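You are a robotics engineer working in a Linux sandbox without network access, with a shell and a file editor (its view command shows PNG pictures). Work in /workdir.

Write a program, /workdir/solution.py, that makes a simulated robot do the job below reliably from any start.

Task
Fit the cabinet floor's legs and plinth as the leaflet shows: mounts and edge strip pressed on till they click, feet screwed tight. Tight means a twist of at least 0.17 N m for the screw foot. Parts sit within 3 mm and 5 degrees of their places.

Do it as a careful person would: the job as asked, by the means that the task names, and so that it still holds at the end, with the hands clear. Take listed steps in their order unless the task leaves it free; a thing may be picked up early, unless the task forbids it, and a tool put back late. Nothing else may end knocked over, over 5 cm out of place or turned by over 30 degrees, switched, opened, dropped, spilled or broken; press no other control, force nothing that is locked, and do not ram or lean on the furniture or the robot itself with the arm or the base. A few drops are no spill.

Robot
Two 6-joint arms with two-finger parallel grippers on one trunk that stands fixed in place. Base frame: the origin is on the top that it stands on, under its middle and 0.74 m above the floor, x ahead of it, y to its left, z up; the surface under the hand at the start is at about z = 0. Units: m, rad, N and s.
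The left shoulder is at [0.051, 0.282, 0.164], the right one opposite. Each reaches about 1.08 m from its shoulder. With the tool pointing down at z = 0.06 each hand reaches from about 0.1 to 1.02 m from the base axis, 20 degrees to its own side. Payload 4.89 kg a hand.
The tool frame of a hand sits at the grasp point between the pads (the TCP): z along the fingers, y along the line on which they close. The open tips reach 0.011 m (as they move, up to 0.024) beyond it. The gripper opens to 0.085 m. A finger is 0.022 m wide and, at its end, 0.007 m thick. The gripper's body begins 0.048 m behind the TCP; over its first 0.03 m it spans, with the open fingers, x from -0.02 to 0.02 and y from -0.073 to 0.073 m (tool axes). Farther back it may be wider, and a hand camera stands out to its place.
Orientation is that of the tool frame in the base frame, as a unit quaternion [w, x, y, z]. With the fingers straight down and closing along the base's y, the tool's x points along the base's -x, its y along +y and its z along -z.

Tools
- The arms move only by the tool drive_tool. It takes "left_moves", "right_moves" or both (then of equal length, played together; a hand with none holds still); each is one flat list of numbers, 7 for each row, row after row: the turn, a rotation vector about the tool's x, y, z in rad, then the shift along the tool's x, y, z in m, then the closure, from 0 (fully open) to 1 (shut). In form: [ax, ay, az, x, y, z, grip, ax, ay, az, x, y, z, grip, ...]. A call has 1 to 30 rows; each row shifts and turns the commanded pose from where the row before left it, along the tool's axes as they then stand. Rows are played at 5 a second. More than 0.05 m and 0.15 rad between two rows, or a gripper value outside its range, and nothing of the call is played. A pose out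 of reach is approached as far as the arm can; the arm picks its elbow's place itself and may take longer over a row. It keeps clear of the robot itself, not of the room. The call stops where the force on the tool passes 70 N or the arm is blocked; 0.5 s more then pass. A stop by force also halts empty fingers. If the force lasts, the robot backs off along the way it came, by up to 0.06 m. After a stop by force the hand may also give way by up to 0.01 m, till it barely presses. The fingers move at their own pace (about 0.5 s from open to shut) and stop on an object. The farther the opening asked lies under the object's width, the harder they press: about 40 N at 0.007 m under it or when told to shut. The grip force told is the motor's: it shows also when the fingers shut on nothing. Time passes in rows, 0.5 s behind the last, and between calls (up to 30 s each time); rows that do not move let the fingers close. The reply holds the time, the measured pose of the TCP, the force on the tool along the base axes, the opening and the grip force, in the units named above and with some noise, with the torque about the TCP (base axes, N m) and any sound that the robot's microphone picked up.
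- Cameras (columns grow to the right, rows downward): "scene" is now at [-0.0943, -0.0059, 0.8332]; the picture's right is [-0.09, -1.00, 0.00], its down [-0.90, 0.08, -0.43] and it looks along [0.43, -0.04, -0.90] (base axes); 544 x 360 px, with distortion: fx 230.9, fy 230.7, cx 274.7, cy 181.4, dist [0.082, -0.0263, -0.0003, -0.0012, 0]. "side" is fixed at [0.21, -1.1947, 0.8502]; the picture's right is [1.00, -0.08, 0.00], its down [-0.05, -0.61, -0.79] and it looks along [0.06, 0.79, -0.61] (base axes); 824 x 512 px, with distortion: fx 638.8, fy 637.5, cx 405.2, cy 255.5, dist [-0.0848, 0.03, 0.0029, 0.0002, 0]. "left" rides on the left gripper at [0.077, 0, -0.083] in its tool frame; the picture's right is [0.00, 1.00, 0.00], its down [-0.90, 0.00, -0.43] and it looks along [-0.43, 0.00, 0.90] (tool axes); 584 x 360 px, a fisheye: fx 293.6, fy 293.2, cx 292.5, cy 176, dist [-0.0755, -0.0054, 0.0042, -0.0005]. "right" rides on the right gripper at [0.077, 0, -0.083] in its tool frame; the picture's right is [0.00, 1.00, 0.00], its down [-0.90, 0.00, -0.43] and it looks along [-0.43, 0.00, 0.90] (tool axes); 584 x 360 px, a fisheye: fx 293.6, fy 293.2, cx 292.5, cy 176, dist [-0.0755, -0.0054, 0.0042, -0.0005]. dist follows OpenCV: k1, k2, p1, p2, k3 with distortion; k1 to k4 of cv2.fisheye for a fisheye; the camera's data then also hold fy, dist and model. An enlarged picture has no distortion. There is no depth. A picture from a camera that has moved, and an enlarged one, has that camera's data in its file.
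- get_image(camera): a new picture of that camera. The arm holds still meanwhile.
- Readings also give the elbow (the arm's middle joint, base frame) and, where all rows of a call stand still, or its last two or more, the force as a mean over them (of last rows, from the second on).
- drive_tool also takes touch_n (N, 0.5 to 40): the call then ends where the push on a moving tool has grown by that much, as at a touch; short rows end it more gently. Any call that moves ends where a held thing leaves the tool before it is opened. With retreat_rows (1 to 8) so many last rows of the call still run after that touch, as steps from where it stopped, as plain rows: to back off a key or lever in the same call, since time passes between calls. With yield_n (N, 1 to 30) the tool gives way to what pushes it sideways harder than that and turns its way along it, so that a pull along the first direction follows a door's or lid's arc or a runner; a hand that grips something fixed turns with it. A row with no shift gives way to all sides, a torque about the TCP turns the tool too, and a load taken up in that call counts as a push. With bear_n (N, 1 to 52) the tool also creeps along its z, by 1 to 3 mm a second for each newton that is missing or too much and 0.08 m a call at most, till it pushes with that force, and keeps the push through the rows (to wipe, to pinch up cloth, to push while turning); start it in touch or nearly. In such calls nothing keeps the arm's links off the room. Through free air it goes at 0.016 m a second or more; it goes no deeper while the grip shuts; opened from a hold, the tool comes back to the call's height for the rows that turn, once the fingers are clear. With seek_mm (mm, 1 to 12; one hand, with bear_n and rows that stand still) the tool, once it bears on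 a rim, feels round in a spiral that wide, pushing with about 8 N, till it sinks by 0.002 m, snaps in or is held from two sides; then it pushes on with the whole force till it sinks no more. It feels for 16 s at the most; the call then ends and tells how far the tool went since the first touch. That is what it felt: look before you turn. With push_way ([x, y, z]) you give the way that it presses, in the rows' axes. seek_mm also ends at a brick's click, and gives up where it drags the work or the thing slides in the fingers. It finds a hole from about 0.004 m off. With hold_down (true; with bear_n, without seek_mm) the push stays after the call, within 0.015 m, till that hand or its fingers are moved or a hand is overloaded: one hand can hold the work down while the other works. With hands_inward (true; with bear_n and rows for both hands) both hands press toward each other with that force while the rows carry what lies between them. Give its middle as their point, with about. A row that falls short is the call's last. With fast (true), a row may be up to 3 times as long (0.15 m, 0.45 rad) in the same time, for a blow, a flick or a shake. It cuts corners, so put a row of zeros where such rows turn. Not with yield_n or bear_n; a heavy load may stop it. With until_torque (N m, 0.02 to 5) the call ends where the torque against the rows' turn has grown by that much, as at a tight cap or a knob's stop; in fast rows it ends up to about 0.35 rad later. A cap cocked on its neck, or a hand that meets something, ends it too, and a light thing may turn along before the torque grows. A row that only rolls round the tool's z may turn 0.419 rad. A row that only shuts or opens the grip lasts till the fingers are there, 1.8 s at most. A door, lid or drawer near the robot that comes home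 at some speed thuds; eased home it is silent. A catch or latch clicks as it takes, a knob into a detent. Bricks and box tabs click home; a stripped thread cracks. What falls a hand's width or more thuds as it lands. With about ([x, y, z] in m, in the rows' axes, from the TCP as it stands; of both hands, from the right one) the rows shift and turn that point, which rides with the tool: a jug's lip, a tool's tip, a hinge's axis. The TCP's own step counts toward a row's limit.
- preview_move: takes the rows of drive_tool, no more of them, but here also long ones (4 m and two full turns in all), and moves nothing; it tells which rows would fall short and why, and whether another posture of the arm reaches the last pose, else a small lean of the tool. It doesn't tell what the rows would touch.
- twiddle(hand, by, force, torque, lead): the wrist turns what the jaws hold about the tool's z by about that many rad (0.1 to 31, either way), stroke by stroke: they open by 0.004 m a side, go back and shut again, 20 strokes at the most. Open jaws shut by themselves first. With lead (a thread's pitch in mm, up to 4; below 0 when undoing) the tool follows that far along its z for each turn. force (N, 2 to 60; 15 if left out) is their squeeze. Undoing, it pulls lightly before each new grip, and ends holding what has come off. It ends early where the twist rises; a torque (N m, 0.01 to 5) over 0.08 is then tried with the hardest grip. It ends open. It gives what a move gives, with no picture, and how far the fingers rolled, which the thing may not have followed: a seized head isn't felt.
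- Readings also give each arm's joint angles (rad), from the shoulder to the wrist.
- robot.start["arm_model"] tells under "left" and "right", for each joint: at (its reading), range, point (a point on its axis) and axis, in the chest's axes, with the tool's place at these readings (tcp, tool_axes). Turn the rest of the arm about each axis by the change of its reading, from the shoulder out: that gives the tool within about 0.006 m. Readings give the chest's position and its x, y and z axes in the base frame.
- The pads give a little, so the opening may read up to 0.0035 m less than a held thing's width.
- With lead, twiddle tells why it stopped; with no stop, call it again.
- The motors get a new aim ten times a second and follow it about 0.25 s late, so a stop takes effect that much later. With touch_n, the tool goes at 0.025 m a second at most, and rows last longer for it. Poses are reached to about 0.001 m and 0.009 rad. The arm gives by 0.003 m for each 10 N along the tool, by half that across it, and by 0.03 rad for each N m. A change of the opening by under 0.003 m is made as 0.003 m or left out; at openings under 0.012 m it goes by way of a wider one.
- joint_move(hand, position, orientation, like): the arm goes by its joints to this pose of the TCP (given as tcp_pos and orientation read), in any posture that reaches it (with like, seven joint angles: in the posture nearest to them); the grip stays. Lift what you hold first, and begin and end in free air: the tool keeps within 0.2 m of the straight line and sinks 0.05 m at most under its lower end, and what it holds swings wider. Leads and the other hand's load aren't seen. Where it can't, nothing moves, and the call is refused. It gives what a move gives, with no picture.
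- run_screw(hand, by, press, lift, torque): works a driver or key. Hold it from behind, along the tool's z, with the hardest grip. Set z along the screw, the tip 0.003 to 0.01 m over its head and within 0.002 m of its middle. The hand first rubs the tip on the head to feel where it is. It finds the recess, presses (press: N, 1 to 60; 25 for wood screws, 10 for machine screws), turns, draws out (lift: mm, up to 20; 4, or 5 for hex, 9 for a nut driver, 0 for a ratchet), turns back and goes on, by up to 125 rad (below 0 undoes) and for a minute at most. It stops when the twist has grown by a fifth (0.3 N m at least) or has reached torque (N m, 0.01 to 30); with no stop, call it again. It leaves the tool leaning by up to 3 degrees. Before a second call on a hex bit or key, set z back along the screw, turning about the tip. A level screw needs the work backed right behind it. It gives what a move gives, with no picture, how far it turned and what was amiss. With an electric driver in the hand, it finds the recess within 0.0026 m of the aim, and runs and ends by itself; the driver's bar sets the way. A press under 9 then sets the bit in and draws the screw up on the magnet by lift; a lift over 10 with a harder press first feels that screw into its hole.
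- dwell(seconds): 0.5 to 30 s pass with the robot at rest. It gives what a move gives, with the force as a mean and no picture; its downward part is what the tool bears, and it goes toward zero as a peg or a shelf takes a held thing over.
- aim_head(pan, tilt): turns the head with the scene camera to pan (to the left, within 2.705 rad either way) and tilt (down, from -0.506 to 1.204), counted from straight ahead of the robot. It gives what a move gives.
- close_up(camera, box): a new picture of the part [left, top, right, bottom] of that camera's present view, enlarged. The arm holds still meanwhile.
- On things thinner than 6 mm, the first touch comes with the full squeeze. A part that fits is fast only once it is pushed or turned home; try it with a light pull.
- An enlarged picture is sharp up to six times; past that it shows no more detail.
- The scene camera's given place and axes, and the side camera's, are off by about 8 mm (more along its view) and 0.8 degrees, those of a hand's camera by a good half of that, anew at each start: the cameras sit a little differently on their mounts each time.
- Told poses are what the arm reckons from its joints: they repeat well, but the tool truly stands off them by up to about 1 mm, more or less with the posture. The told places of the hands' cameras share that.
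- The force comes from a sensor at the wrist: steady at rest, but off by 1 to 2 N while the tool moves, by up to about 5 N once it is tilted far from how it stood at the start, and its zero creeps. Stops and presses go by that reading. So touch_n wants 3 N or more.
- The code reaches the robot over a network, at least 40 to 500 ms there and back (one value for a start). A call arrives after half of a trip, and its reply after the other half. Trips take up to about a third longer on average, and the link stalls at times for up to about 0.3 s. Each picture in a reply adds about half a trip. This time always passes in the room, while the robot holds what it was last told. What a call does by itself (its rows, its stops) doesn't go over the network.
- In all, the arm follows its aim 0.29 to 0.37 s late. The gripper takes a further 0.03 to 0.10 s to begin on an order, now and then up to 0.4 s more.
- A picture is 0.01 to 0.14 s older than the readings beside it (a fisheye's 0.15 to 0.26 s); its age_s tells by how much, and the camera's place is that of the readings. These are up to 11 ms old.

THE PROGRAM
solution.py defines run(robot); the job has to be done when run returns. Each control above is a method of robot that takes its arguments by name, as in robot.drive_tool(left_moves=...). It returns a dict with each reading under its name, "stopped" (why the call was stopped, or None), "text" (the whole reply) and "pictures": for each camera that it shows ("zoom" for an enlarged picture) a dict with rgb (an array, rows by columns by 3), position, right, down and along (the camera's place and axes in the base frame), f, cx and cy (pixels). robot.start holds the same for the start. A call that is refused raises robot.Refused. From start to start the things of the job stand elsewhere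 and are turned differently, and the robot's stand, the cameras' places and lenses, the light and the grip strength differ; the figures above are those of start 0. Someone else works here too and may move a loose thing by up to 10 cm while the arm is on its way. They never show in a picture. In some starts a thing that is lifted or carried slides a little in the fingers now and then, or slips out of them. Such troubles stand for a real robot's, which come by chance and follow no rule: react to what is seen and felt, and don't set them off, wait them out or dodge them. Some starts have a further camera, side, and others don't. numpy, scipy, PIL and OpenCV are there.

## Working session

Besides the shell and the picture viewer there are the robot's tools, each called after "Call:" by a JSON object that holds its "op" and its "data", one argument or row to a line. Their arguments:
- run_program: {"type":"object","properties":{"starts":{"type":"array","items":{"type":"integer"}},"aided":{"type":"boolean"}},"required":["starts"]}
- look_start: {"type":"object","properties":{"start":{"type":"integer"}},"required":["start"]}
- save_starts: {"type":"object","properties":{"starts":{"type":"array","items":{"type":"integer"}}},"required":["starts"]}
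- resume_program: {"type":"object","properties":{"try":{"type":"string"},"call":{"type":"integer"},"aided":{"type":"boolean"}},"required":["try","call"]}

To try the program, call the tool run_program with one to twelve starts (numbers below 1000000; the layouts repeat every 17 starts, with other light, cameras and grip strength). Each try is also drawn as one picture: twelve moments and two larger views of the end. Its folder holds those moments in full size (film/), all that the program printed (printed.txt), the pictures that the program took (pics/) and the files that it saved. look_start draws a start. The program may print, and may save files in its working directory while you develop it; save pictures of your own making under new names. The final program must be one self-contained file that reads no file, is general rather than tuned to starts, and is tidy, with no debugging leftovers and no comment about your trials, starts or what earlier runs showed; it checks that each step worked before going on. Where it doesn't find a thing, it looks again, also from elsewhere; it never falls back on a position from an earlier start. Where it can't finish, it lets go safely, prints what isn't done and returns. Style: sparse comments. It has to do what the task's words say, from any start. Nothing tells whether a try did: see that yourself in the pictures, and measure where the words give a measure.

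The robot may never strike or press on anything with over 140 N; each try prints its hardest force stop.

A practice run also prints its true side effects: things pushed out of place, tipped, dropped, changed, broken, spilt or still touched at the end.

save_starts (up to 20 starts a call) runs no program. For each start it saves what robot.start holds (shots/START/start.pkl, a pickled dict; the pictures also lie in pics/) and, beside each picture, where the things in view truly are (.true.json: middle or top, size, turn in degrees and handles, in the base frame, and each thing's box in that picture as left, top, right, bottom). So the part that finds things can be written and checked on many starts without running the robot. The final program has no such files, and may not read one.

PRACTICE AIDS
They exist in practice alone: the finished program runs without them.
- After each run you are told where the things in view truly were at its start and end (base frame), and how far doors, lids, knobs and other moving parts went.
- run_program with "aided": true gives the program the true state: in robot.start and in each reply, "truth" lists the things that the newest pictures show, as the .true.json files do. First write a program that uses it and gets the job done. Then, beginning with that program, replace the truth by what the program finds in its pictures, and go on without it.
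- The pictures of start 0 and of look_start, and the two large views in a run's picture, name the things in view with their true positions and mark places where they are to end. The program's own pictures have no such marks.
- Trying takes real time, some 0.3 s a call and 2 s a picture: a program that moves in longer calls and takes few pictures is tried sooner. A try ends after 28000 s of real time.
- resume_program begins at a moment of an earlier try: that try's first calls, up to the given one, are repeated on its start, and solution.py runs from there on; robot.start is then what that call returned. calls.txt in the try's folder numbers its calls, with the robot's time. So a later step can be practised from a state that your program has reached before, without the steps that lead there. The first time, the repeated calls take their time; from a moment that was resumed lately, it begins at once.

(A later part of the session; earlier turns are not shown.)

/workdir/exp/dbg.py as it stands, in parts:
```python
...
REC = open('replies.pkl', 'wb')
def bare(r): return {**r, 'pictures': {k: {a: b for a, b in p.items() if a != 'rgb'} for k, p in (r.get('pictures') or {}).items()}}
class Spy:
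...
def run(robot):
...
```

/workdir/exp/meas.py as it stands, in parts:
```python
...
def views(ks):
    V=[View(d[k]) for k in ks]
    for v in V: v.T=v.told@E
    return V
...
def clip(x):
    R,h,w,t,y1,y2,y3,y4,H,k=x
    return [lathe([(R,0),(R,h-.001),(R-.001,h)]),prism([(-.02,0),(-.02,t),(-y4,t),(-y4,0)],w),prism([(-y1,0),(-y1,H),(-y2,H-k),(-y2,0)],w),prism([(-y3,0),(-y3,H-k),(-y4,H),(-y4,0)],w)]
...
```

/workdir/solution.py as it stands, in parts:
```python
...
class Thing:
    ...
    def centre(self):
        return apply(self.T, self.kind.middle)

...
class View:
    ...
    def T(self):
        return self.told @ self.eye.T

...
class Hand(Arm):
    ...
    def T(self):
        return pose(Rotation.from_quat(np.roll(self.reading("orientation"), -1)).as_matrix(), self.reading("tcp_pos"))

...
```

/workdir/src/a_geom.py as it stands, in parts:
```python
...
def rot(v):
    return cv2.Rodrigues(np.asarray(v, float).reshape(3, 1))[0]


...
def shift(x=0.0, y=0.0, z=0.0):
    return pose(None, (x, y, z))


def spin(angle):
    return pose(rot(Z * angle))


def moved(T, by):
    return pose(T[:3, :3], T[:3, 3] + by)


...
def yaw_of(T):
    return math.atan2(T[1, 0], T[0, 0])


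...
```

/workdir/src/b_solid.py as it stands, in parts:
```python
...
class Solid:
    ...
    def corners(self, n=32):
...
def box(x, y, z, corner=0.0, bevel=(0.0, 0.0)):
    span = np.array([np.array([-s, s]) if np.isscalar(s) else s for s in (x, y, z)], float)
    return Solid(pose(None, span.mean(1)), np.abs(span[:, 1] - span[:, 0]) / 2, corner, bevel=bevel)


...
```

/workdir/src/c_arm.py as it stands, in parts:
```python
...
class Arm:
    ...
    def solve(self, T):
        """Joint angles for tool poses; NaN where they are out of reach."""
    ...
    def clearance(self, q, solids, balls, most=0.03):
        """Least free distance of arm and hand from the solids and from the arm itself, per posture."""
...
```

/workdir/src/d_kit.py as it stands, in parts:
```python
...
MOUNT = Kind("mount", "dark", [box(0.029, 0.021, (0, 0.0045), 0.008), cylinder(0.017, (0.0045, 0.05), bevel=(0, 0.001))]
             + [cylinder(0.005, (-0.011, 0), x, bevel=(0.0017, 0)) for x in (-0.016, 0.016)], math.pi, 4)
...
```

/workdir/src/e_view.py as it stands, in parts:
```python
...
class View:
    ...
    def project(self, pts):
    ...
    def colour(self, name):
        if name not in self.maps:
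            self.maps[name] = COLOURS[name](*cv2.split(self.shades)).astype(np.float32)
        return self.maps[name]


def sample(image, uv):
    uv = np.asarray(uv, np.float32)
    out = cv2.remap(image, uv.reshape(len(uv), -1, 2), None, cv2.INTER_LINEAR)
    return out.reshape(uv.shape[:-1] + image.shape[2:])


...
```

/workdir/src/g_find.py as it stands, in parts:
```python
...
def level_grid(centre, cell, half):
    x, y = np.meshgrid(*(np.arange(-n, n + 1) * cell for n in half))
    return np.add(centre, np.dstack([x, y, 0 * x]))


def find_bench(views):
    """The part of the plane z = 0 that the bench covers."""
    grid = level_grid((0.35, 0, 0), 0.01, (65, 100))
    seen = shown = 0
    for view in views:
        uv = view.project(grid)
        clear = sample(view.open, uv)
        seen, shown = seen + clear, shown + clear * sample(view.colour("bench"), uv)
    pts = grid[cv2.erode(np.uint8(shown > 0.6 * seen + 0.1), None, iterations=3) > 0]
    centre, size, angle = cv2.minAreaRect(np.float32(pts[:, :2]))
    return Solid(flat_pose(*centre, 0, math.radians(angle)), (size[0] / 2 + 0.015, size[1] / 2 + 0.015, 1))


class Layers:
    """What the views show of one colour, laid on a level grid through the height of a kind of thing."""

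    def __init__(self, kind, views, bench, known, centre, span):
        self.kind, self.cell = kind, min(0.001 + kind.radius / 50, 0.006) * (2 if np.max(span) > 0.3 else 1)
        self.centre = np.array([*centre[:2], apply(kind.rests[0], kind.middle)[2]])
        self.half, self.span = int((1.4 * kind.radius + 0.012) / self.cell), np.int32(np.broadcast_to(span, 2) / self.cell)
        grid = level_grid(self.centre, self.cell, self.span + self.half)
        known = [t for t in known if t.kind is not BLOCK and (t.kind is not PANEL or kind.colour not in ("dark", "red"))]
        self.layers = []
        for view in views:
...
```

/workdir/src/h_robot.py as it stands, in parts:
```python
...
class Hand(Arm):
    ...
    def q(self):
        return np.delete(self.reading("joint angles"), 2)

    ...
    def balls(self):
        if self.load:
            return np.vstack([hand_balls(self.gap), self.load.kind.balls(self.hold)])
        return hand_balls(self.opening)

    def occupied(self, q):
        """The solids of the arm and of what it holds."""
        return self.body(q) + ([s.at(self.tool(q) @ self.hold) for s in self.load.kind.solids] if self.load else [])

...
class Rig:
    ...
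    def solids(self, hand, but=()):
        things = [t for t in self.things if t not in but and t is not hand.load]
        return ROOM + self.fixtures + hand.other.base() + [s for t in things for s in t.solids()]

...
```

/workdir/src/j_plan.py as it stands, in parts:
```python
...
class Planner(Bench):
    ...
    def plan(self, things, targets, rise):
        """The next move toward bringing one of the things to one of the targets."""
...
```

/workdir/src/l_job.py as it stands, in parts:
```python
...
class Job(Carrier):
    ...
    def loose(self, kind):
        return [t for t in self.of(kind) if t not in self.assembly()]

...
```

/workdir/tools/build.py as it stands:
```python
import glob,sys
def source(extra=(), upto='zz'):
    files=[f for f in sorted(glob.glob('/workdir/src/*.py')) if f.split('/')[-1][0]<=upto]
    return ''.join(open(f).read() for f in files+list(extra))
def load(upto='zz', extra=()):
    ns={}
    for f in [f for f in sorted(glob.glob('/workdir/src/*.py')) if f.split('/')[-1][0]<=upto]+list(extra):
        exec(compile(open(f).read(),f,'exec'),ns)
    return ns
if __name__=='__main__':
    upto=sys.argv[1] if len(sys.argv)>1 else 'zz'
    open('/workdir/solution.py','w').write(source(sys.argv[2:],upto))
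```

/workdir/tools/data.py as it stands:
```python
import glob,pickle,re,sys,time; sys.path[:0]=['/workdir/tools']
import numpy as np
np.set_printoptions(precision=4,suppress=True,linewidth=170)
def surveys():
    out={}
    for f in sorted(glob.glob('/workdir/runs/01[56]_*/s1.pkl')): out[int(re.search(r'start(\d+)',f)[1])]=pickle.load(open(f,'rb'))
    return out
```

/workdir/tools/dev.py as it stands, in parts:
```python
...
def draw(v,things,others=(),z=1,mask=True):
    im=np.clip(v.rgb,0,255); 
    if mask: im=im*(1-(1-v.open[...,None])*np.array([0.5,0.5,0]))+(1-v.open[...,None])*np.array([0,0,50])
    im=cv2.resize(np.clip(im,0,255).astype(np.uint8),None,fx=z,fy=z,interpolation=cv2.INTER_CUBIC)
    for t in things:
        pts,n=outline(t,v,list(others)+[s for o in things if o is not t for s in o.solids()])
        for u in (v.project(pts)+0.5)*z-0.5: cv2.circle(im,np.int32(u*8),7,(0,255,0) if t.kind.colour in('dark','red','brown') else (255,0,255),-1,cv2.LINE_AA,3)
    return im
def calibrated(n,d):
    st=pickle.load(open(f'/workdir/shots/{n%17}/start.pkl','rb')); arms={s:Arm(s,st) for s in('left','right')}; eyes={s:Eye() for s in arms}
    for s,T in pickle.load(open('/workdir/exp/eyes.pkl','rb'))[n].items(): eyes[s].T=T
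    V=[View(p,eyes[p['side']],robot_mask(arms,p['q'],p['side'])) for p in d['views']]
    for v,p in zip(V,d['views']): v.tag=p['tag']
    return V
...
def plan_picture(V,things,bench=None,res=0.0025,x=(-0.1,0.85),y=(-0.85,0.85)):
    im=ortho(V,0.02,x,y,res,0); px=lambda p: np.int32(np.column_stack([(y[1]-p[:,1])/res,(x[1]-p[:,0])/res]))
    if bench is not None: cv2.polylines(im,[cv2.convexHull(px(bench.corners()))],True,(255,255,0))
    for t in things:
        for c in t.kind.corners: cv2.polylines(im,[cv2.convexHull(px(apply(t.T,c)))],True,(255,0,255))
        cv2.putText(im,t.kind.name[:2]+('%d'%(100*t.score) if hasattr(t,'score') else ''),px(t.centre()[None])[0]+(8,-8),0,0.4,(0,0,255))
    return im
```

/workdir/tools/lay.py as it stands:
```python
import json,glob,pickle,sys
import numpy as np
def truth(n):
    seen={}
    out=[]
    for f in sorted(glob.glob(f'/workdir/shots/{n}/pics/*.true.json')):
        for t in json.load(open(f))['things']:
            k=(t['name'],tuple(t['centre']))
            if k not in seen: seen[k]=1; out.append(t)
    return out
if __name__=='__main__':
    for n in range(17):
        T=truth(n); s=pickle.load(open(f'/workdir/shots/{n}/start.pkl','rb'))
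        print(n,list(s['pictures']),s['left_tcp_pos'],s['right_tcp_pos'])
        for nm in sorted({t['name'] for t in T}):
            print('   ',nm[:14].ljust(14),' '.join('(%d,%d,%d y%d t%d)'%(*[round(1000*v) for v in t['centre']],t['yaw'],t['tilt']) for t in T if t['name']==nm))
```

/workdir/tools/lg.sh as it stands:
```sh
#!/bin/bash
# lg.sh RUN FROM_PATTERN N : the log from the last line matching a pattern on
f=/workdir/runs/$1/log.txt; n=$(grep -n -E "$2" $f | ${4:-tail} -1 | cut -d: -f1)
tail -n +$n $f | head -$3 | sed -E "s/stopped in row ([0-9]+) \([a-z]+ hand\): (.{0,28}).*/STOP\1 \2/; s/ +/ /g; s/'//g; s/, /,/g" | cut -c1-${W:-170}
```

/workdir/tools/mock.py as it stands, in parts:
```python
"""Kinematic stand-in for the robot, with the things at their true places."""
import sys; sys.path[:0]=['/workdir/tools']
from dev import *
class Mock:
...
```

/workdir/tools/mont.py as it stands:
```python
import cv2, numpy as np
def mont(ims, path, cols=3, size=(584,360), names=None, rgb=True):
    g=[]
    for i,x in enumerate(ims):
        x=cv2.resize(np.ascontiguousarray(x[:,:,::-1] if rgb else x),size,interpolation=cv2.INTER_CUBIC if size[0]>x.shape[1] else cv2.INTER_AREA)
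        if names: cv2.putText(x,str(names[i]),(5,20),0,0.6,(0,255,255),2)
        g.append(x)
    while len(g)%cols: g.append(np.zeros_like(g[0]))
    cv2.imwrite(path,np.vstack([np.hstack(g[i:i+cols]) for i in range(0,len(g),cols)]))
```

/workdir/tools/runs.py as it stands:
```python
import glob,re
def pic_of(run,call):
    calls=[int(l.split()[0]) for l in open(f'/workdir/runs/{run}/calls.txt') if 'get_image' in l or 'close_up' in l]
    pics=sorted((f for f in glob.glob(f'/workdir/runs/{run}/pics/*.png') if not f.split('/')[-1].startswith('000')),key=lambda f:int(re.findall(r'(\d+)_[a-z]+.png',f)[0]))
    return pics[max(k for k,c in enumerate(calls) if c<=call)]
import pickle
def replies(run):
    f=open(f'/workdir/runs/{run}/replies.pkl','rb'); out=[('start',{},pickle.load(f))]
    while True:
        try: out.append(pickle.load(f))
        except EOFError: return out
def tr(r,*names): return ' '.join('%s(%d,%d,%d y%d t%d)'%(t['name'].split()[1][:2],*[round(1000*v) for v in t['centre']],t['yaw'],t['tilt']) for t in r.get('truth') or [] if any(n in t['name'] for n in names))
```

Call:
{"op": "resume_program", "data": {
  "try": "021_start8",
  "call": 648,
  "aided": true
}}

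```text
start 8: the program ran to its end; ended at 1320 s after 61 calls; force stops 0; side effects: none; picture: runs/022_start8/film.png
truly, at the start (base frame, m): cabinet floor panel middle [0.33, -0.05, 0.012], turned -90.0 degrees; plinth clip middle [0.556, 0.286, 0.015], turned 89.0 degrees; plinth clip middle [0.575, -0.311, 0.015], turned -8.0 degrees; plinth board middle [0.34, 0.16, 0.047], turned 0.0 degrees; leg mount middle [0.308, 0.404, 0.02], turned -12.0 degrees; screw foot middle [0.185, 0.275, 0.028], turned -55.0 degrees; leg mount middle [0.4, -0.286, 0.029], turned 179.0 degrees; screw foot middle [0.034, -0.262, 0.028], turned -156.0 degrees; leg mount middle [0.167, 0.011, 0.02], turned -121.0 degrees; screw foot middle [0.4, 0.383, 0.028], turned 3.0 degrees; leg mount middle [0.228, -0.261, 0.031], turned -173.0 degrees; screw foot middle [0.166, -0.527, 0.028], turned 21.0 degrees; plinth edge strip middle [0.34, -0.26, 0.008], turned 0.0 degrees; leaflet middle [0.655, -0.027, 0.133], turned -92.0 degrees; taped screw carton middle [0.71, -0.6, 0.03], turned -98.0 degrees
truly, at the end (base frame, m): cabinet floor panel middle [0.327, -0.049, 0.012], turned -90.0 degrees; plinth clip middle [0.261, -0.154, 0.042], turned -90.0 degrees; plinth clip middle [0.26, 0.056, 0.042], turned -90.0 degrees; plinth board middle [0.233, -0.05, 0.067], turned 90.0 degrees; leg mount middle [0.276, -0.154, 0.041], turned -90.0 degrees; screw foot middle [0.379, -0.153, 0.083], turned -86.0 degrees; leg mount middle [0.378, 0.057, 0.041], turned 89.0 degrees; screw foot middle [0.275, 0.056, 0.083], turned -100.0 degrees; leg mount middle [0.379, -0.153, 0.041], turned 90.0 degrees; screw foot middle [0.378, 0.057, 0.083], turned -40.0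 degrees; leg mount middle [0.275, 0.056, 0.041], turned 90.0 degrees; screw foot middle [0.276, -0.154, 0.083], turned 133.0 degrees; plinth edge strip middle [0.34, -0.26, 0.007], turned 0.0 degrees; leaflet middle [0.655, -0.027, 0.133], turned -92.0 degrees
in 1221 fl(328,-49,12 t0) cl(262,-154,41 t0) cl(261,56,41 t0) bo(238,-50,69 t1) home 4 F [-1.9  1.8  1.4]
pulled 0.002 1224 fl(328,-49,12 t0) cl(262,-154,41 t0) cl(260,56,41 t0) bo(237,-50,70 t0) home 4 F [-1.7  1.6  1.5]
down 1226 fl(328,-49,12 t0) cl(262,-154,41 t0) cl(260,56,41 t0) bo(237,-50,69 t0) home 4 F [-1.8  1.6  1.7]
0.002 open 1228 fl(328,-49,12 t0) cl(262,-154,41 t1) cl(260,56,41 t1) bo(236,-50,69 t1) home 4 F [-1.9  1.8  1.7]
0.002 later 1249 fl(328,-49,12 t0) cl(262,-154,41 t1) cl(260,56,41 t1) bo(236,-50,69 t1) home 4 F [-1.9  1.8  1.7]
regrip 1255 fl(327,-49,12 t0) cl(261,-154,41 t0) cl(259,56,41 t0) bo(237,-50,69 t1) home 4 F [-1.5  2.   1.3]
pulled 0.003 1257 fl(327,-49,12 t0) cl(261,-154,41 t0) cl(259,56,41 t0) bo(236,-50,69 t0) home 4 F [-1.9  1.6  1.3]
down 1259 fl(327,-49,12 t0) cl(261,-154,41 t0) cl(259,56,41 t0) bo(236,-50,69 t0) home 4 F [-1.6  1.9  1.2]
0.003 open 1261 fl(327,-49,12 t0) cl(261,-154,41 t1) cl(259,56,41 t1) bo(235,-50,69 t1) home 4 F [-1.5  2.   1.3]
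0.003 later 1282 fl(327,-49,12 t0) cl(261,-154,41 t1) cl(259,56,41 t1) bo(235,-50,69 t1) home 4 F [-1.5  2.   1.3]
regrip 1288 fl(327,-49,12 t0) cl(260,-154,41 t1) cl(259,56,41 t1) bo(236,-50,69 t1) home 4 F [-1.5  1.7  1.2]
press 15 1290 fl(327,-49,12 t0) cl(261,-154,41 t2) cl(260,56,41 t2) bo(236,-51,68 t1) home 4 F [-1.5  2.2  1.2]
press 30 1293 fl(327,-49,12 t0) cl(261,-155,41 t3) cl(260,55,41 t2) bo(237,-51,68 t0) home 4 F [-1.5  1.8  1.5]
pressed open 1298 fl(327,-49,12 t0) cl(261,-154,42 t7) cl(260,56,42 t7) bo(233,-50,67 t8) home 4 F [-1.7  1.8  1.3]
pressed later 1319 fl(327,-49,12 t0) cl(261,-154,42 t7) cl(260,56,42 t7) bo(233,-50,67 t8) home 4 F [-1.7  1.8  1.3]
Not fitted: board, strip
```

```bash
cd /workdir
cat > tools/replay.py <<'E'
"""Offline: ns, job = at(run, call) replays a run's own solution.py up to a call; from_ck loads a checkpoint into the present source."""
import sys,os,re,glob,pickle; sys.path[:0]=['/workdir/tools']
import numpy as np, cv2
from runs import replies, tr
import build
np.set_printoptions(precision=4,suppress=True,linewidth=170)
class End(BaseException): pass
class Replay:
    class Refused(Exception): pass
    def __init__(s,run,upto=10**9):
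        s.R=replies(run); s.k=0; s.upto=upto; s.run=run
        s.pics=iter(sorted((f for f in glob.glob(f'/workdir/runs/{run}/pics/*.png') if not f.split('/')[-1].startswith('000')),key=lambda f:int(re.findall(r'(\d+)_[a-z]+.png',f)[0])))
        s.start=s.R[0][2]
        for c,p in s.start['pictures'].items(): p['rgb']=cv2.imread(f'/workdir/runs/{run}/pics/000_{c}.png')[...,::-1].copy()
    def __getattr__(s,name):
        def call(**kw):
            s.k+=1
            if s.k>s.upto or s.k>=len(s.R): raise End()
            n,k0,r=s.R[s.k]; assert n==name,(s.k,n,name); r=dict(r); r['pictures']={c:dict(p,rgb=cv2.imread(next(s.pics))[...,::-1].copy()) for c,p in r['pictures'].items()}
            return r
        return call
def at(run,call,hook=None):
    os.makedirs('/tmp/replay',exist_ok=True); here=os.getcwd(); os.chdir('/tmp/replay')
    ns={}; exec(compile(open(f'/workdir/runs/{run}/solution.py').read(),'sol','exec'),ns); jobs=[]; init=ns['Job'].__init__
    ns['Job'].__init__=lambda s,r:(jobs.append(s),init(s,r))[1]; ns['print']=lambda *a,**k:None
    if hook: hook(ns)
    try: ns['run'](Replay(run,call))
    except End: pass
    os.chdir(here); return ns,jobs[0]
def from_ck(run,call=None):
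    from mock import Mock
    import mock
    cks=sorted(int(re.findall(r'ck_(\d+)',f)[0]) for f in glob.glob(f'/workdir/runs/{run}/ck_*.pkl')); call=call or cks[-1]
    ck=pickle.load(open(f'/workdir/runs/{run}/ck_{call}.pkl','rb')); os.makedirs('/tmp/replay',exist_ok=True); here=os.getcwd(); os.chdir('/tmp/replay')
    ns=build.load(extra=['/workdir/exp/dbg.py']); os.chdir(here); R=Mock(int(run.split('start')[1])%17); R.start=ck['start']; R.r.update(ck['state']); job=ns['Job'](R); ns['restore'](job,ck)
    R.T={h.side:h.T for h in job.hands}; return ns,job
def listing(job):
    for t in job.things: print(t.kind.name[:3],np.int32(np.round(t.centre()*1000)),'y%d t%d s%d'%(np.degrees(np.arctan2(t.T[1,0],t.T[0,0])),np.degrees(np.arccos(np.clip(t.T[2,2],-1,1))),100*t.score),end='; ')
    print()
E
export OMP_NUM_THREADS=1; python - <<'E'
import sys; sys.path[:0]=['tools']
from replay import *
ns,job=from_ck('021_start8'); listing(job)
ns,job=from_ck('021_start7'); listing(job); print([h.q for h in job.hands])
E
tools/lg.sh 021_start7 "survey" 4; echo; tools/lg.sh 021_start3 "held up" 1;  W=140 tools/lg.sh 021_start3 "fill.*mount True" 40 | grep -v "bear_n"
```

```text
pan [328 -49  12] y-89 t0 s88; boa [237 -50  68] y90 t0 s70; lea [660 -24 133] y-92 t0 s92; blo [ 299 -383   13] y0 t1 s73; blo [300 281  13] y0 t0 s69; mou [ 380 -154   41] y90 t0 s92; mou [379  56  41] y90 t0 s88; mou [ 276 -154   40] y-89 t0 s87; mou [275  56  41] y90 t0 s84; cli [ 262 -154   40] y-89 t0 s80; cli [261  56  41] y-89 t0 s78; foo [379  56  84] y-59 t0 s89; foo [ 276 -155   83] y105 t0 s86; foo [275  55  83] y45 t0 s81; foo [ 380 -154   83] y-44 t0 s78; car [ 735 -592   30] y-9 t0 s65; str [ 341 -269    1] y0 t34 s62; 
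pan [ 310 -110   12] y-170 t0 s86; boa [340  60  47] y0 t0 s82; lea [ 642 -216  133] y-94 t0 s93; blo [301 180  13] y0 t1 s82; blo [ 301 -483   13] y0 t0 s68; mou [173 253  20] y-129 t94 s89; mou [ 445 -578   19] y-4 t94 s88; mou [414 138  20] y-144 t94 s86; mou [ 220 -382   32] y175 t44 s77; cli [545 216  14] y53 t0 s79; foo [ 366 -595   28] y-1 t0 s88; foo [ 288 -290   29] y-8 t0 s82; car [ 57 793  30] y90 t0 s78; str [ 340 -361    8] y0 t0 s72; cli [ 622 -478    6] y108 t171 s73; 
[array([1.401, 0.576, 1.37 , 1.873, 1.159, 0.71 ]), array([-0.867,  0.834,  0.871,  1.37 ,  1.304,  1.349])]
 227 #131 survey pa86(309.8,-110.1,11.8) bo82(340.2,59.8,46.5) le93(642,-216,133.3) bl82(300.9,180.3,13.1) bl68(300.6,-483.5,13.1) mo89(173.3,252.5,19.9) mo88(445.2,-578.
 227 #131 plan left mount (220.0,-382.4,31.9) cost 2.6 w34 lean 30,15 FINAL to (404.7,-41.4,21.1) 
 227 #131 take SETBACK the left arm found no free way
 227 #131 plan left mount (220.0,-382.4,31.9) cost 2.6 w34 lean 30,15 FINAL to (404.7,-41.4,21.1) 

 351 #223 seat SETBACK the right arm was held up (STOP27 the held thing left the tool
 467 #303 fill ======== mount True home 3 [9.3s]
 467 #303 plan right mount (370.2,-149.0,45.0) cost 5.2 w34 lean 47,62 FINAL to (278.4,-254.4,20.5) 
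 481 #308 look (370.2,-149.0,45.0) True 
 481 #308 inspect err (-0.9,1.3,0.1) yaw 0.6 tilt 105.3/105 
 481 #308 take False gap 48.1 
 481 #308 plan right mount (370.1,-148.7,45.1) cost 5.1 w34 lean 47,62 FINAL to (278.4,-254.4,20.5) 
 492 #312 look (370.1,-148.7,45.1) True 
 492 #312 inspect err (-1.2,1.4,0.1) yaw 1.3 tilt 105.3/105 
 492 #312 take False gap 48.1 
 492 #312 plan right mount (369.8,-148.6,45.1) cost 5.0 w34 lean 47,62 FINAL to (278.4,-254.4,20.5) 
 503 #316 look (369.8,-148.6,45.1) True 
 503 #316 inspect err (-0.8,1.4,0.1) yaw 0.7 tilt 105.2/105 
 503 #316 take False gap 48.1 
 503 #316 plan right mount (370.2,-148.6,45.1) cost 5.0 w34 lean 47,62 FINAL to (278.4,-254.4,20.5) 
 515 #320 look (370.2,-148.6,45.1) True 
 515 #320 inspect err (-1.0,1.5,0.0) yaw 0.5 tilt 105.3/105 
 515 #320 take False gap 48.1 
 515 #320 plan right mount (370.0,-148.5,45.0) cost 5.1 w34 lean 47,62 FINAL to (278.4,-254.4,20.5) 
 528 #326 look (370.0,-148.5,45.0) True 
 528 #326 inspect err (-1.0,1.6,0.1) yaw 0.8 tilt 105.3/105 
 528 #326 take False gap 48.1 
 528 #326 plan right mount (370.0,-148.4,45.1) cost 5.1 w34 lean 47,62 FINAL to (278.4,-254.4,20.5) 
 543 #335 look (370.0,-148.4,45.1) True 
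 543 #335 inspect err (-1.0,1.5,0.0) yaw 0.2 tilt 105.3/105 
 543 #335 take False gap 48.1 
 543 #335 plan right mount (370.0,-148.5,45.0) cost 5.1 w34 lean 47,62 FINAL to (278.4,-254.4,20.5) 
 559 #344 look (370.0,-148.5,45.0) True 
 559 #344 inspect err (-1.0,1.7,0.1) yaw 0.8 tilt 105.3/105 
 559 #344 take False gap 48.1 
 559 #344 plan right mount (370.0,-148.3,45.1) cost 5.0 w34 lean 47,62 FINAL to (278.4,-254.4,20.5) 
 570 #348 look (370.0,-148.3,45.1) True 
 570 #348 inspect err (-0.8,1.4,0.1) yaw 0.3 tilt 105.1/105 
 570 #348 take False gap 48.1 
 570 #348 plan right mount (370.2,-148.6,45.1) cost 5.0 w34 lean 47,62 FINAL to (278.4,-254.4,20.5) 
 581 #352 look (370.2,-148.6,45.1) True 
 581 #352 inspect err (-1.1,1.5,0.1) yaw 1.5 tilt 105.3/105 
 581 #352 take False gap 48.1 
 581 #352 plan right mount (369.9,-148.5,45.1) cost 5.0 w34 lean 47,62 FINAL to (278.4,-254.4,20.5) 
 594 #358 look (369.9,-148.5,45.1) True 
 594 #358 inspect err (-1.0,1.4,0.0) yaw 0.3 tilt 105.4/105 
```

```bash
cd /workdir && W=150 tools/lg.sh 021_start13 "fill.*foot True" 44 | grep -v bear_n
```

```text
 1032 #688 fill ======== foot True home 3 [2.6s]
 1034 #690 look (120.0,-200.0,20.0) True 
 1034 #690 search foot True 
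 1034 #690 plan left foot (97.0,-274.1,19.6) cost 20.4 w34 lean 18,18 detour to (526.7,-23.1,11.1) 
 1052 #696 look (97.0,-274.1,19.6) True 
 1052 #696 inspect err (0.7,-0.4,-0.6) yaw 0.0 tilt 72.0/72 
 1052 #696 take False gap 47.5 
 1052 #696 plan left foot (97.7,-274.4,19.4) cost 20.4 w34 lean 18,18 detour to (506.7,-156.9,11.1) 
 1064 #704 inspect err (0.7,-5.7,-0.5) yaw 0.0 tilt 72.1/72 
 1069 #706 l {touch_n: 6} 13 p (98.3,-274.6,46.4) F [0.5,1.3,-0.5] T [-0.23,0.09,-0.01] gap 0.0495 q5 -0.391 STOP12 the force on the tool change
 1069 #706 take SETBACK the fingers met something on the way to a foot
 1070 #707 plan left foot (97.7,-279.7,19.5) cost 20.2 w34 lean 18,18 detour to (506.7,-156.9,11.1) 
 1084 #717 look (97.7,-279.7,19.5) True 
 1084 #717 inspect SETBACK a foot is not where it was
 1084 #717 take SETBACK a foot is not where it was
 1086 #719 look (120.0,-240.0,20.0) True 
 1089 #721 look (387.2,-269.0,28.2) True 
 1093 #723 look (643.9,-77.5,27.7) True 
 1096 #725 look (691.9,-281.4,28.2) True 
 1101 #727 look (618.4,65.8,25.1) True 
 1106 #729 look (742.5,-267.4,28.4) True 
 1111 #731 look (689.6,-609.5,19.6) True 
 1118 #733 look (758.4,-10.7,19.7) True 
 1124 #735 look (703.1,-595.5,27.3) True 
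 1134 #739 look (762.5,199.8,19.9) True 
 1140 #741 look (814.8,514.9,19.8) True 
 1148 #743 look (807.1,489.3,26.6) True 
 1148 #743 search foot True [27.5s]
 1148 #743 plan left foot (810.3,486.3,28.3) cost 1.1 w51 lean 0,1 FINAL to (157.7,-63.4,54.3) 
 1163 #745 l {} 27 p (809.4,489.8,128.8) F [0.0,0.3,-0.6] T [-0.06,-0.01,0.0] gap 0.0656 q5 -0.356 HEARD thud,thud,thud 
 1167 #748 look (810.3,486.3,28.3) True 
 1167 #748 inspect SETBACK a foot is not where it was
 1167 #748 take SETBACK a foot is not where it was
 1173 #755 look (680.0,480.0,20.0) True 
 1180 #762 look (802.9,528.1,19.8) True 
 1188 #769 look (590.1,778.5,28.6) True 
 1197 #776 look (813.2,534.8,23.8) True 
 1207 #783 look (680.0,200.0,20.0) True 
 1214 #785 look (320.0,520.0,20.0) True 
 1219 #787 look (123.9,610.7,19.8) True 
 1228 #794 look (170.5,608.0,20.1) True 
 1238 #801 look (169.4,609.0,19.6) True 
 1248 #808 look (-35.1,774.0,19.8) True 
 1256 #810 look (680.0,-80.0,20.0) True 
```

```bash
cd /workdir && python - <<'E'
import sys; sys.path[:0]=['tools']
from runs import *
R=replies('021_start13'); last={}
for k,(n,kw,r) in enumerate(R):
    for t in r.get('truth') or []:
        if 'leaflet' in t['name'] or ('foot' in t['name'] and t['centre'][2]<0.04 and t['centre'][1]<-0.1 and t['centre'][0]<0.15):
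            s=tr({'truth':[t]},'') if 'foot' in t['name'] else str((t['centre'],t['yaw'],t['tilt']))
            if last.get(t['name'])!=s: print(k,round(r['time']) if 'time' in r else '',s,end=' | ')
            last[t['name']]=s
E
echo; W=150 tools/lg.sh 021_start13 "plan [a-z]+ foot" 400 head | grep -E "plan|take|SETB|inspect|search|thud" | head -24
```

```text
0 0 fo(105,-203,28 y88 t0) | 0 0 ([0.634, -0.12, 0.133], -88.0, 0) | 118 217 ([0.656, -0.11, 0.133], -86.0, 0) | 178 282 ([0.673, -0.107, 0.133], -88.0, 0) | 179 283 ([0.674, -0.107, 0.133], -88.0, 0) | 305 452 ([0.715, -0.077, 0.133], -82.0, 0) | 307 454 ([0.718, -0.077, 0.133], -81.0, 0) | 308 457 ([0.726, -0.078, 0.135], -80.0, 2) | 310 460 ([0.741, -0.078, 0.138], -80.0, 5) | 312 463 ([0.728, -0.078, 0.133], -80.0, 0) | 420 613 fo(97,-278,20 y93 t72) | 421 616 fo(97,-274,20 y93 t72) | 706 1069 fo(98,-274,20 y117 t72) | 726 1101 ([0.731, -0.075, 0.133], -79.0, 0) | 
 600 #411 plan left foot (104.9,-203.6,27.0) cost 1.1 w51 lean 0,0 FINAL to (365.2,39.5,56.4) 
 611 #419 inspect err (0.4,0.0,-1.0) yaw 0.0 tilt 0.3/0 
 618 #423 take SETBACK a foot was not gripped well
 620 #424 plan left foot (105.4,-203.0,27.0) cost 1.0 w51 lean 0,0 FINAL to (365.2,39.5,56.4) 
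 632 #437 inspect SETBACK a foot is not where it was
 632 #437 take SETBACK a foot is not where it was
 632 #437 plan right foot (186.8,344.6,27.3) cost 2.0 w51 lean 20,20 FINAL to (365.2,39.5,56.4) 
 647 #445 inspect err (-0.6,1.4,-1.8) yaw 0.0 tilt 0.6/0 
 656 #449 take True gap 51.3 
 762 #515 plan left foot (336.2,406.7,20.5) cost 2.7 w51 lean 22,50 FINAL to (366.5,-66.0,54.7) 
 769 #522 inspect err (2.2,1.7,1.2) yaw 0.0 tilt 72.1/73 
 777 #526 take True gap 51.7 
 898 #606 plan left foot (179.1,-479.3,19.3) cost 21.8 w34 lean 48,48 detour to (553.3,23.1,11.1) 
 901 #608 inspect err (1.2,0.7,-0.9) yaw 0.0 tilt 72.0/72 
 909 #612 take True gap 33.2 
 928 #629 inspect err (0.7,0.6,-0.5) yaw 0.0 tilt 72.2/73 
 928 #629 plan left foot (539.7,-0.4,19.5) cost 2.6 w51 lean 22,50 FINAL to (157.7,40.0,56.0) 
 932 #631 inspect err (1.0,1.2,-0.2) yaw 0.0 tilt 72.5/73 
 940 #635 take True gap 50.8 
 1034 #690 search foot True 
 1034 #690 plan left foot (97.0,-274.1,19.6) cost 20.4 w34 lean 18,18 detour to (526.7,-23.1,11.1) 
 1052 #696 inspect err (0.7,-0.4,-0.6) yaw 0.0 tilt 72.0/72 
 1052 #696 take False gap 47.5 
 1052 #696 plan left foot (97.7,-274.4,19.4) cost 20.4 w34 lean 18,18 detour to (506.7,-156.9,11.1) 
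```

```bash
cd /workdir && grep -E "survey|look" runs/021_start13/log.txt | head -12 | cut -c1-420; python - <<'E'
import sys; sys.path[:0]=['tools']
from runs import *
R=replies('021_start13')
print([(k,round(r.get('time',0)),t['centre'][:2]) for k,(n,kw,r) in enumerate(R[:180]) if n=='get_image' for t in r.get('truth') or [] if 'leaflet' in t['name']])
E
```

```text
   65 #41 look (260.8,-7.1,82.4) True 
   90 #63 look (260.8,-7.1,82.4) True 
  132 #79 look (340.5,-259.7,7.1) True 
  137 #81 look (340.9,-259.5,7.4) True 
  148 #88 look (800.3,332.8,6.3) True 
  157 #95 look (799.6,319.9,7.6) True 
  175 #102 look (186.9,345.1,27.5) True 
  175 #102 survey pa83(261.2,-11.5,11.7) bo74(340.5,161.3,46.5) le80(342,714,133.3) bl82(300.7,282.4,13.2) bl72(301.4,-381.7,12.6) mo88(183.7,-302.1,18.2) mo84(423.9,336.7,19.7) mo84(275.6,-520.7,19.4) mo81(528,294.1,20.3) cl77(546.5,202.2,13.8) fo88(104.9,-203.6,27) fo83(336.2,406.7,20.5) fo79(179.1,-479.3,19.3) ca89(66.6,733.5,30) st67(799.9,347,7.6) cl72(476.3,-391.3,12.6) fo73(186.8,344.6,27.3) [54.1s]
  632 #437 look (105.4,-203.0,27.0) True 
 1034 #690 look (120.0,-200.0,20.0) True 
 1052 #696 look (97.0,-274.1,19.6) True 
 1084 #717 look (97.7,-279.7,19.5) True 
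[(4, 0, [0.634, -0.12]), (7, 0, [0.634, -0.12]), (25, 0, [0.634, -0.12]), (27, 0, [0.634, -0.12]), (29, 0, [0.634, -0.12]), (32, 0, [0.634, -0.12]), (34, 0, [0.634, -0.12]), (36, 0, [0.634, -0.12]), (38, 0, [0.634, -0.12]), (40, 0, [0.634, -0.12]), (57, 0, [0.634, -0.12]), (59, 0, [0.634, -0.12]), (61, 0, [0.634, -0.12]), (63, 0, [0.634, -0.12]), (65, 0, [0.634, -0.12]), (90, 0, [0.634, -0.12]), (92, 0, [0.634, -0.12]), (94, 0, [0.634, -0.12]), (104, 0, [0.634, -0.12]), (106, 0, [0.634, -0.12]), (108, 0, [0.634, -0.12]), (119, 0, [0.656, -0.11]), (121, 0, [0.656, -0.11]), (123, 0, [0.656, -0.11]), (125, 0, [0.656, -0.11]), (127, 0, [0.656, -0.11]), (129, 0, [0.656, -0.11]), (132, 0, [0.656, -0.11]), (134, 0, [0.656, -0.11]), (136, 0, [0.656, -0.11]), (138, 0, [0.656, -0.11]), (140, 0, [0.656, -0.11]), (142, 0, [0.656, -0.11]), (153, 0, [0.656, -0.11]), (155, 0, [0.656, -0.11]), (157, 0, [0.656, -0.11]), (172, 0, [0.656, -0.11]), (174, 0, [0.656, -0.11]), (176, 0, [0.656, -0.11])]
```

```bash
cd /workdir && export OMP_NUM_THREADS=1; cat > exp/b1.py <<'E'
import sys; sys.path[:0]=['tools']
from replay import *
import dev
from mont import mont
ims=[]
for run,call in (('021_start13',22),('021_start13',79),('021_start7',22),('021_start7',80)):
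    ns,job=at(run,call); print(run,len(job.views),job.top.T[:2,3],job.top.half,ns['yaw_of'](job.top.T)); listing(job)
    ims.append(dev.plan_picture(job.views,job.things,job.top,0.003,(-0.3,1.05),(-1.05,1.05)))
mont(ims,'v/a.png',2)
E
python exp/b1.py
```

```text
021_start13 4 [0.3914 0.1723] [0.8803 0.4125 1.    ] 1.4837683502707968
pan [261  -7  13] y-179 t0 s83; boa [333 165  48] y0 t0 s74; lea [342 714 133] y166 t0 s80; 
021_start13 17 [0.3604 0.1742] [0.8646 0.441  1.    ] 1.5175135307592997
pan [261 -12  12] y-179 t0 s83; boa [341 161  46] y0 t0 s74; lea [342 714 133] y166 t0 s80; blo [301 282  13] y0 t1 s82; blo [ 301 -382   13] y0 t0 s72; mou [ 184 -302   18] y137 t95 s88; mou [424 337  20] y-12 t95 s84; mou [ 276 -521   19] y-62 t94 s84; mou [528 294  20] y38 t94 s81; cli [547 202  14] y94 t0 s77; foo [ 105 -204   27] y-2 t0 s88; foo [336 407  20] y-174 t71 s83; foo [ 179 -479   19] y-56 t71 s79; car [ 67 734  30] y-1 t0 s89; Traceback (most recent call last):
  File "/workdir/exp/b1.py", line 7, in <module>
    ns,job=at(run,call); print(run,len(job.views),job.top.T[:2,3],job.top.half,ns['yaw_of'](job.top.T)); listing(job)
                                                  ^^^^^^^
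AttributeError: 'Job' object has no attribute 'top'
```

View /workdir/v/a.png

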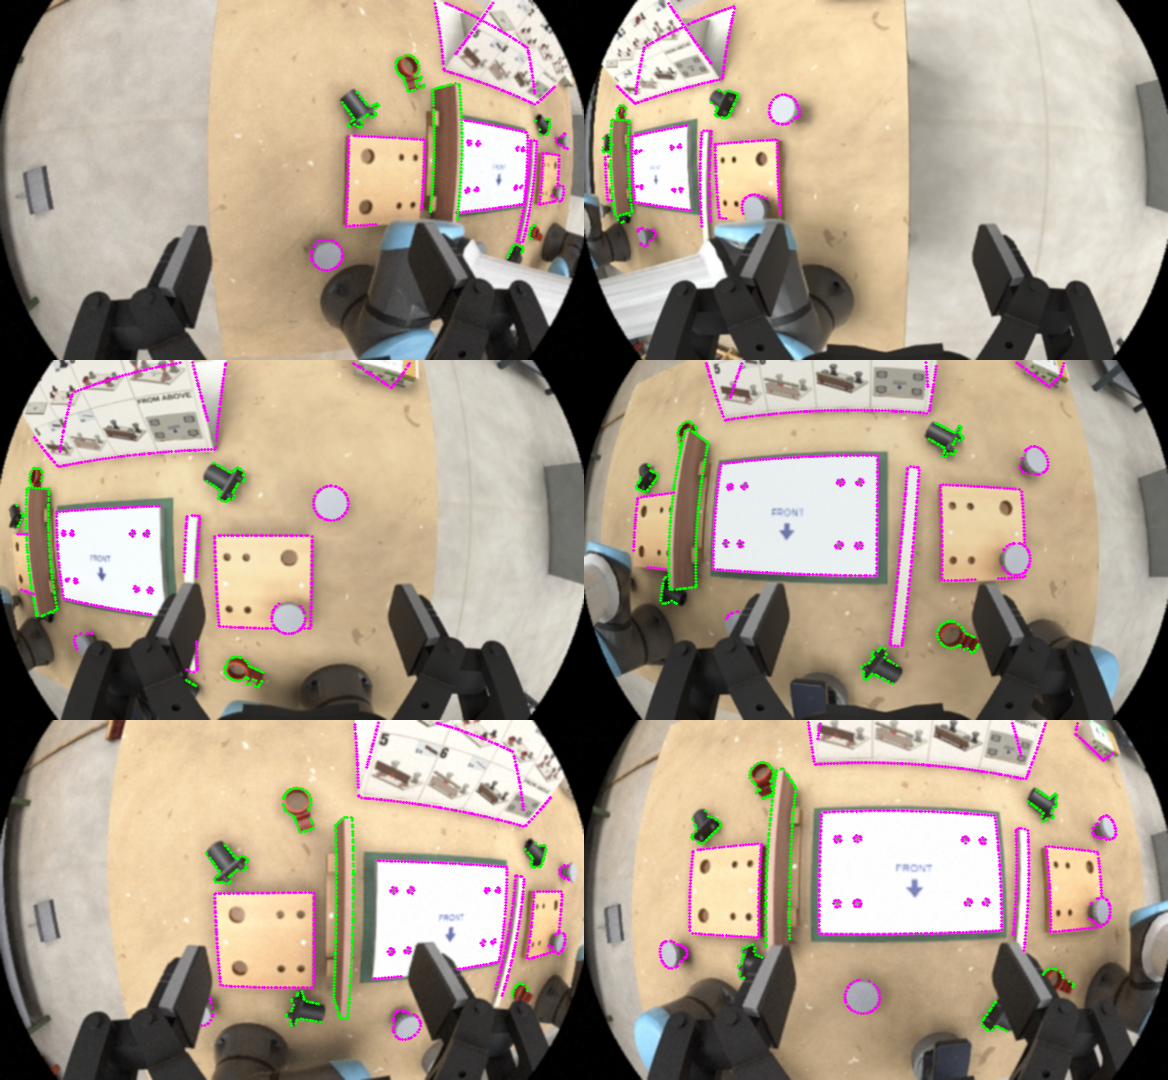

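```bash
cd /workdir && export OMP_NUM_THREADS=1; python - <<'E'
g='/workdir/src/g_find.py'
s=open(g).read()
a=s.index('def find_bench('); b=s.index('class Layers')
s=s[:a]+'''def find_bench(views):
    """The rectangle of the plane z = 0 that holds the most bench and the least of anything else."""
    grid = level_grid((0.35, 0, 0), 0.01, (65, 100)).reshape(-1, 3)
    seen = shown = 0
    for view in views:
        uv = view.project(grid)
        clear = sample(view.open, uv)
        seen, shown = seen + clear, shown + clear * sample(view.colour("bench"), uv)
    votes, options = (shown - 0.35 * seen) / np.maximum(seen, 1), []
    for angle in np.radians(np.arange(-44, 46, 2)):
        cells = np.int32((grid @ rot(Z * angle))[:, :2] / 0.01 + 150.5)
        table = np.bincount(cells @ (300, 1), votes, 300 * 300).reshape(300, 300)
        spans = [(0, 300), (120, 180)]
        for axis in 0, 1, 0, 1:
            total = np.r_[0, np.cumsum(np.moveaxis(table, axis, 0)[:, slice(*spans[1 - axis])].sum(1))]
            end = (total - np.minimum.accumulate(total)).argmax()
            spans[axis] = end - total[end::-1].argmin(), end
        options.append((table[slice(*spans[0]), slice(*spans[1])].sum(), angle, (np.array(spans) - 150.5) * 0.01))
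    _, angle, (x, y) = max(options, key=lambda o: o[0])
    return box(x + (0.01, -0.01), y + (0.01, -0.01), 1).at(spin(angle))


'''+s[b:]
open(g,'w').write(s)
E
cat > exp/b2.py <<'E'
import sys; sys.path[:0]=['tools']
from replay import *
import dev
def d(V):
    b=dev.find_bench(V); c=b.corners()[:4]; return 'x %.2f %.2f y %.2f %.2f a%d'%(c[:,0].min(),c[:,0].max(),c[:,1].min(),c[:,1].max(),np.degrees(dev.yaw_of(b.T)))
for s in (0,3,5,7,8,13):
    ns,job=at(f'021_start{s}',100,lambda ns:setattr(ns['Job'],'calibrate',lambda s:(_ for _ in ()).throw(End())))
    print(s,len(job.views),d(job.views[:4]),'|',d(job.views))
for n,D in dev.surveys().items():
    V=[v for v in dev.calibrated(n,D) if v.tag=='survey']; print(n,len(V),d(V[:4]),'|',d(V))
E
python exp/b2.py
```

```text
0 16 x -0.10 0.78 y -0.69 0.62 a-2 | x -0.08 0.78 y -0.69 0.59 a0
3 15 x -0.08 0.77 y -0.79 0.49 a0 | x -0.08 0.78 y -0.79 0.49 a0
5 16 x -0.09 0.78 y -0.60 0.72 a-2 | x -0.09 0.78 y -0.58 0.71 a0
7 15 x -0.07 0.80 y -0.81 0.52 a-2 | x -0.08 0.79 y -0.80 0.49 a0
8 16 x -0.08 0.77 y -0.69 0.60 a0 | x -0.08 0.79 y -0.69 0.60 a0
13 16 x -0.04 0.77 y -0.69 0.60 a0 | x -0.09 0.78 y -0.69 0.60 a0
0 6 x -0.08 0.70 y -0.70 0.59 a0 | x -0.08 0.71 y -0.70 0.59 a0
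6 6 x -0.30 0.72 y -0.74 0.55 a0 | x -0.30 0.72 y -0.74 0.55 a0
9 6 x -0.08 0.70 y -0.65 0.65 a0 | x -0.08 0.78 y -0.65 0.65 a0
18 6 x -0.30 0.77 y -0.81 0.53 a2 | x -0.29 0.78 y -0.79 0.51 a0
19 6 x -0.30 0.79 y -0.49 0.80 a0 | x -0.30 0.78 y -0.49 0.80 a0
20 6 x -0.08 0.69 y -0.79 0.49 a0 | x -0.08 0.69 y -0.80 0.49 a0
21 6 x -0.08 0.71 y -0.80 0.49 a0 | x -0.08 0.78 y -0.80 0.49 a0
22 6 x -0.28 0.69 y -0.59 0.70 a0 | x -0.28 0.78 y -0.59 0.70 a0
24 6 x -0.32 0.72 y -0.81 0.52 a-2 | x -0.08 0.78 y -0.79 0.51 a0
25 6 x -0.08 0.70 y -0.70 0.59 a0 | x -0.08 0.78 y -0.70 0.59 a0
27 6 x -0.08 0.72 y -0.80 0.49 a0 | x -0.08 0.75 y -0.80 0.52 a-2
28 6 x -0.08 0.69 y -0.59 0.70 a0 | x -0.08 0.76 y -0.59 0.70 a0
29 6 x -0.30 0.78 y -0.49 0.79 a0 | x -0.30 0.78 y -0.49 0.80 a0
30 6 x -0.08 0.69 y -0.70 0.59 a0 | x -0.08 0.70 y -0.70 0.59 a0
31 6 x -0.08 0.73 y -0.74 0.55 a0 | x -0.08 0.78 y -0.73 0.55 a0
```

```bash
cd /workdir && export OMP_NUM_THREADS=1; cat > exp/b3.py <<'E'
import sys; sys.path[:0]=['tools']
from replay import *
import dev
from mont import mont
S=[]
def hook(ns):
    old=ns['Job'].inspect
    def new(s,t,v):
        T0=t.T; n=ns['Spy'].calls
        try: return old(s,t,v)
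        finally:
            if n in range(int(sys.argv[2]),int(sys.argv[3])):
                c=v.project(t.centre()[None])[0].astype(int); im=dev.draw(v,[t],z=3); x,y=np.clip(c*3-210,0,(584*3-420,360*3-420)); im=im[y:y+420,x:x+420].copy(); cv2.putText(im,str(n),(5,20),0,0.7,(255,0,0),2); S.append(im)
    ns['Job'].inspect=new
ns,job=at(sys.argv[1],int(sys.argv[3]),hook)
mont(S,'v/a.png',3)
E
rm v/a.png; python exp/b3.py 021_start13 685 720; W=150 tools/lg.sh 021_start13 "^ 1064" 6
```

```text
 1064 #704 inspect err (0.7,-5.7,-0.5) yaw 0.0 tilt 72.1/72 
 1069 #706 l {touch_n: 6} 13 p (98.3,-274.6,46.4) F [0.5,1.3,-0.5] T [-0.23,0.09,-0.01] gap 0.0495 q5 -0.391 STOP12 the force on the tool change
 1069 #706 take SETBACK the fingers met something on the way to a foot
 1070 #707 plan left foot (97.7,-279.7,19.5) cost 20.2 w34 lean 18,18 detour to (506.7,-156.9,11.1) 
 1084 #717 look (97.7,-279.7,19.5) True 
 1084 #717 inspect SETBACK a foot is not where it was
```

View /workdir/v/a.png

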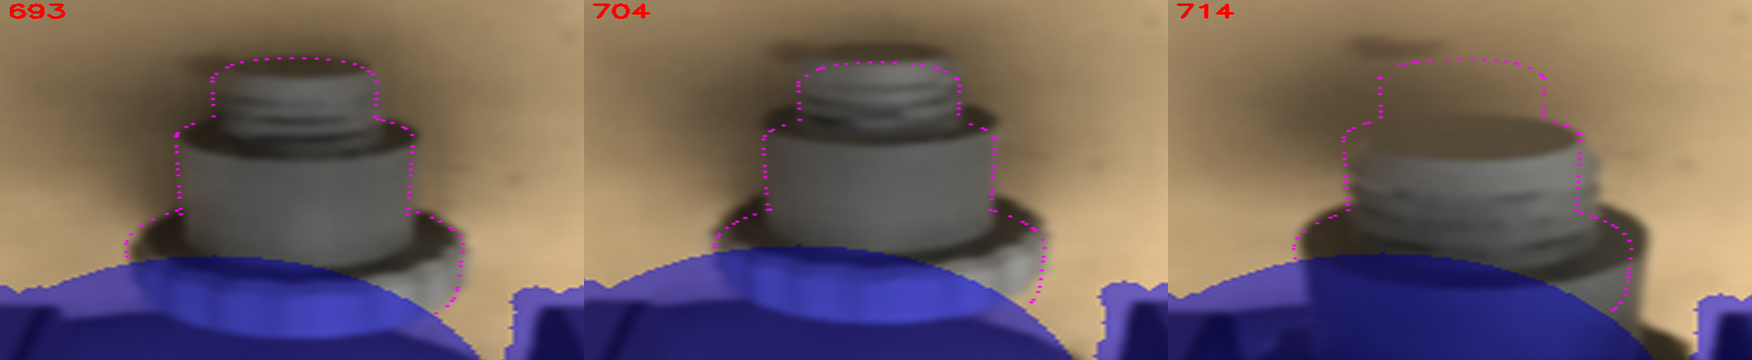

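```bash
cd /workdir && export OMP_NUM_THREADS=1; cat > exp/b4.py <<'E'
import sys; sys.path[:0]=['tools']
from replay import *
ns,job=from_ck('021_start7'); globals().update({k:v for k,v in ns.items() if k[0]!='_'})
slot=job.steps[0][2]
for slot in job.steps[0]:
    m=job.plan(job.loose(MOUNT),[job.panel.T@p for p in slot.places],0.071)
    if m.hand.side=='left' and m.thing.centre()[1]<-0.3: break
h=m.hand; o=h.other; P=m.thing.T@m.grasp; Q=h.solve([P@shift(z=-0.07),P,moved(P,Z*0.08)]); print(Q,h.q,o.q); h.opening=m.opening
taken=[s for q in Q for s in h.occupied(q)]
parks = np.array([(turn, lift, bend, lift + bend, math.pi / 2, np.clip(o.q[5], -1.6, 1.6)) for lift, bend in ((-0.7, 1.75), (-0.3, 1.5)) for turn in np.arange(-1.8, 1.7, 0.3)])
for name,S in (('room',job.solids(o)),('taken',taken),('now',h.occupied(h.q))): print(name,np.int32(1000*o.clearance(parks,S,o.balls())))
print(o.low,o.clearance(o.q,taken,o.balls()))
E
python exp/b4.py
```

```text
[[1.1206 0.6272 1.6069 2.7121 1.3491 2.9364]
 [1.1433 0.7822 1.513  2.7776 1.3595 2.9569]
 [1.1433 0.6682 1.4737 2.6243 1.3595 2.9569]] [1.401 0.576 1.37  1.873 1.159 0.71 ] [-0.867  0.834  0.871  1.37   1.304  1.349]
room [ 30  30  21  -9  13  30  30  30  30  30  30  30  30  30  30  30  30  30  30  30  30  30 -14 -50]
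taken [ -63  -83 -104  -99  -78  -39   30   30   30   30   30   30  -57  -74 -104  -99  -78  -39   30   30   30   30   -6   30]
now [ -58  -70  -82  -82  -68  -68  -89 -102 -105  -91  -60  -24   30   30    4  -35  -70  -81  -87 -110  -96  -99  -63  -24]
[-2.8771 -1.5681  0.3    -1.0619  0.35   -2.9643] [-0.0997]
```

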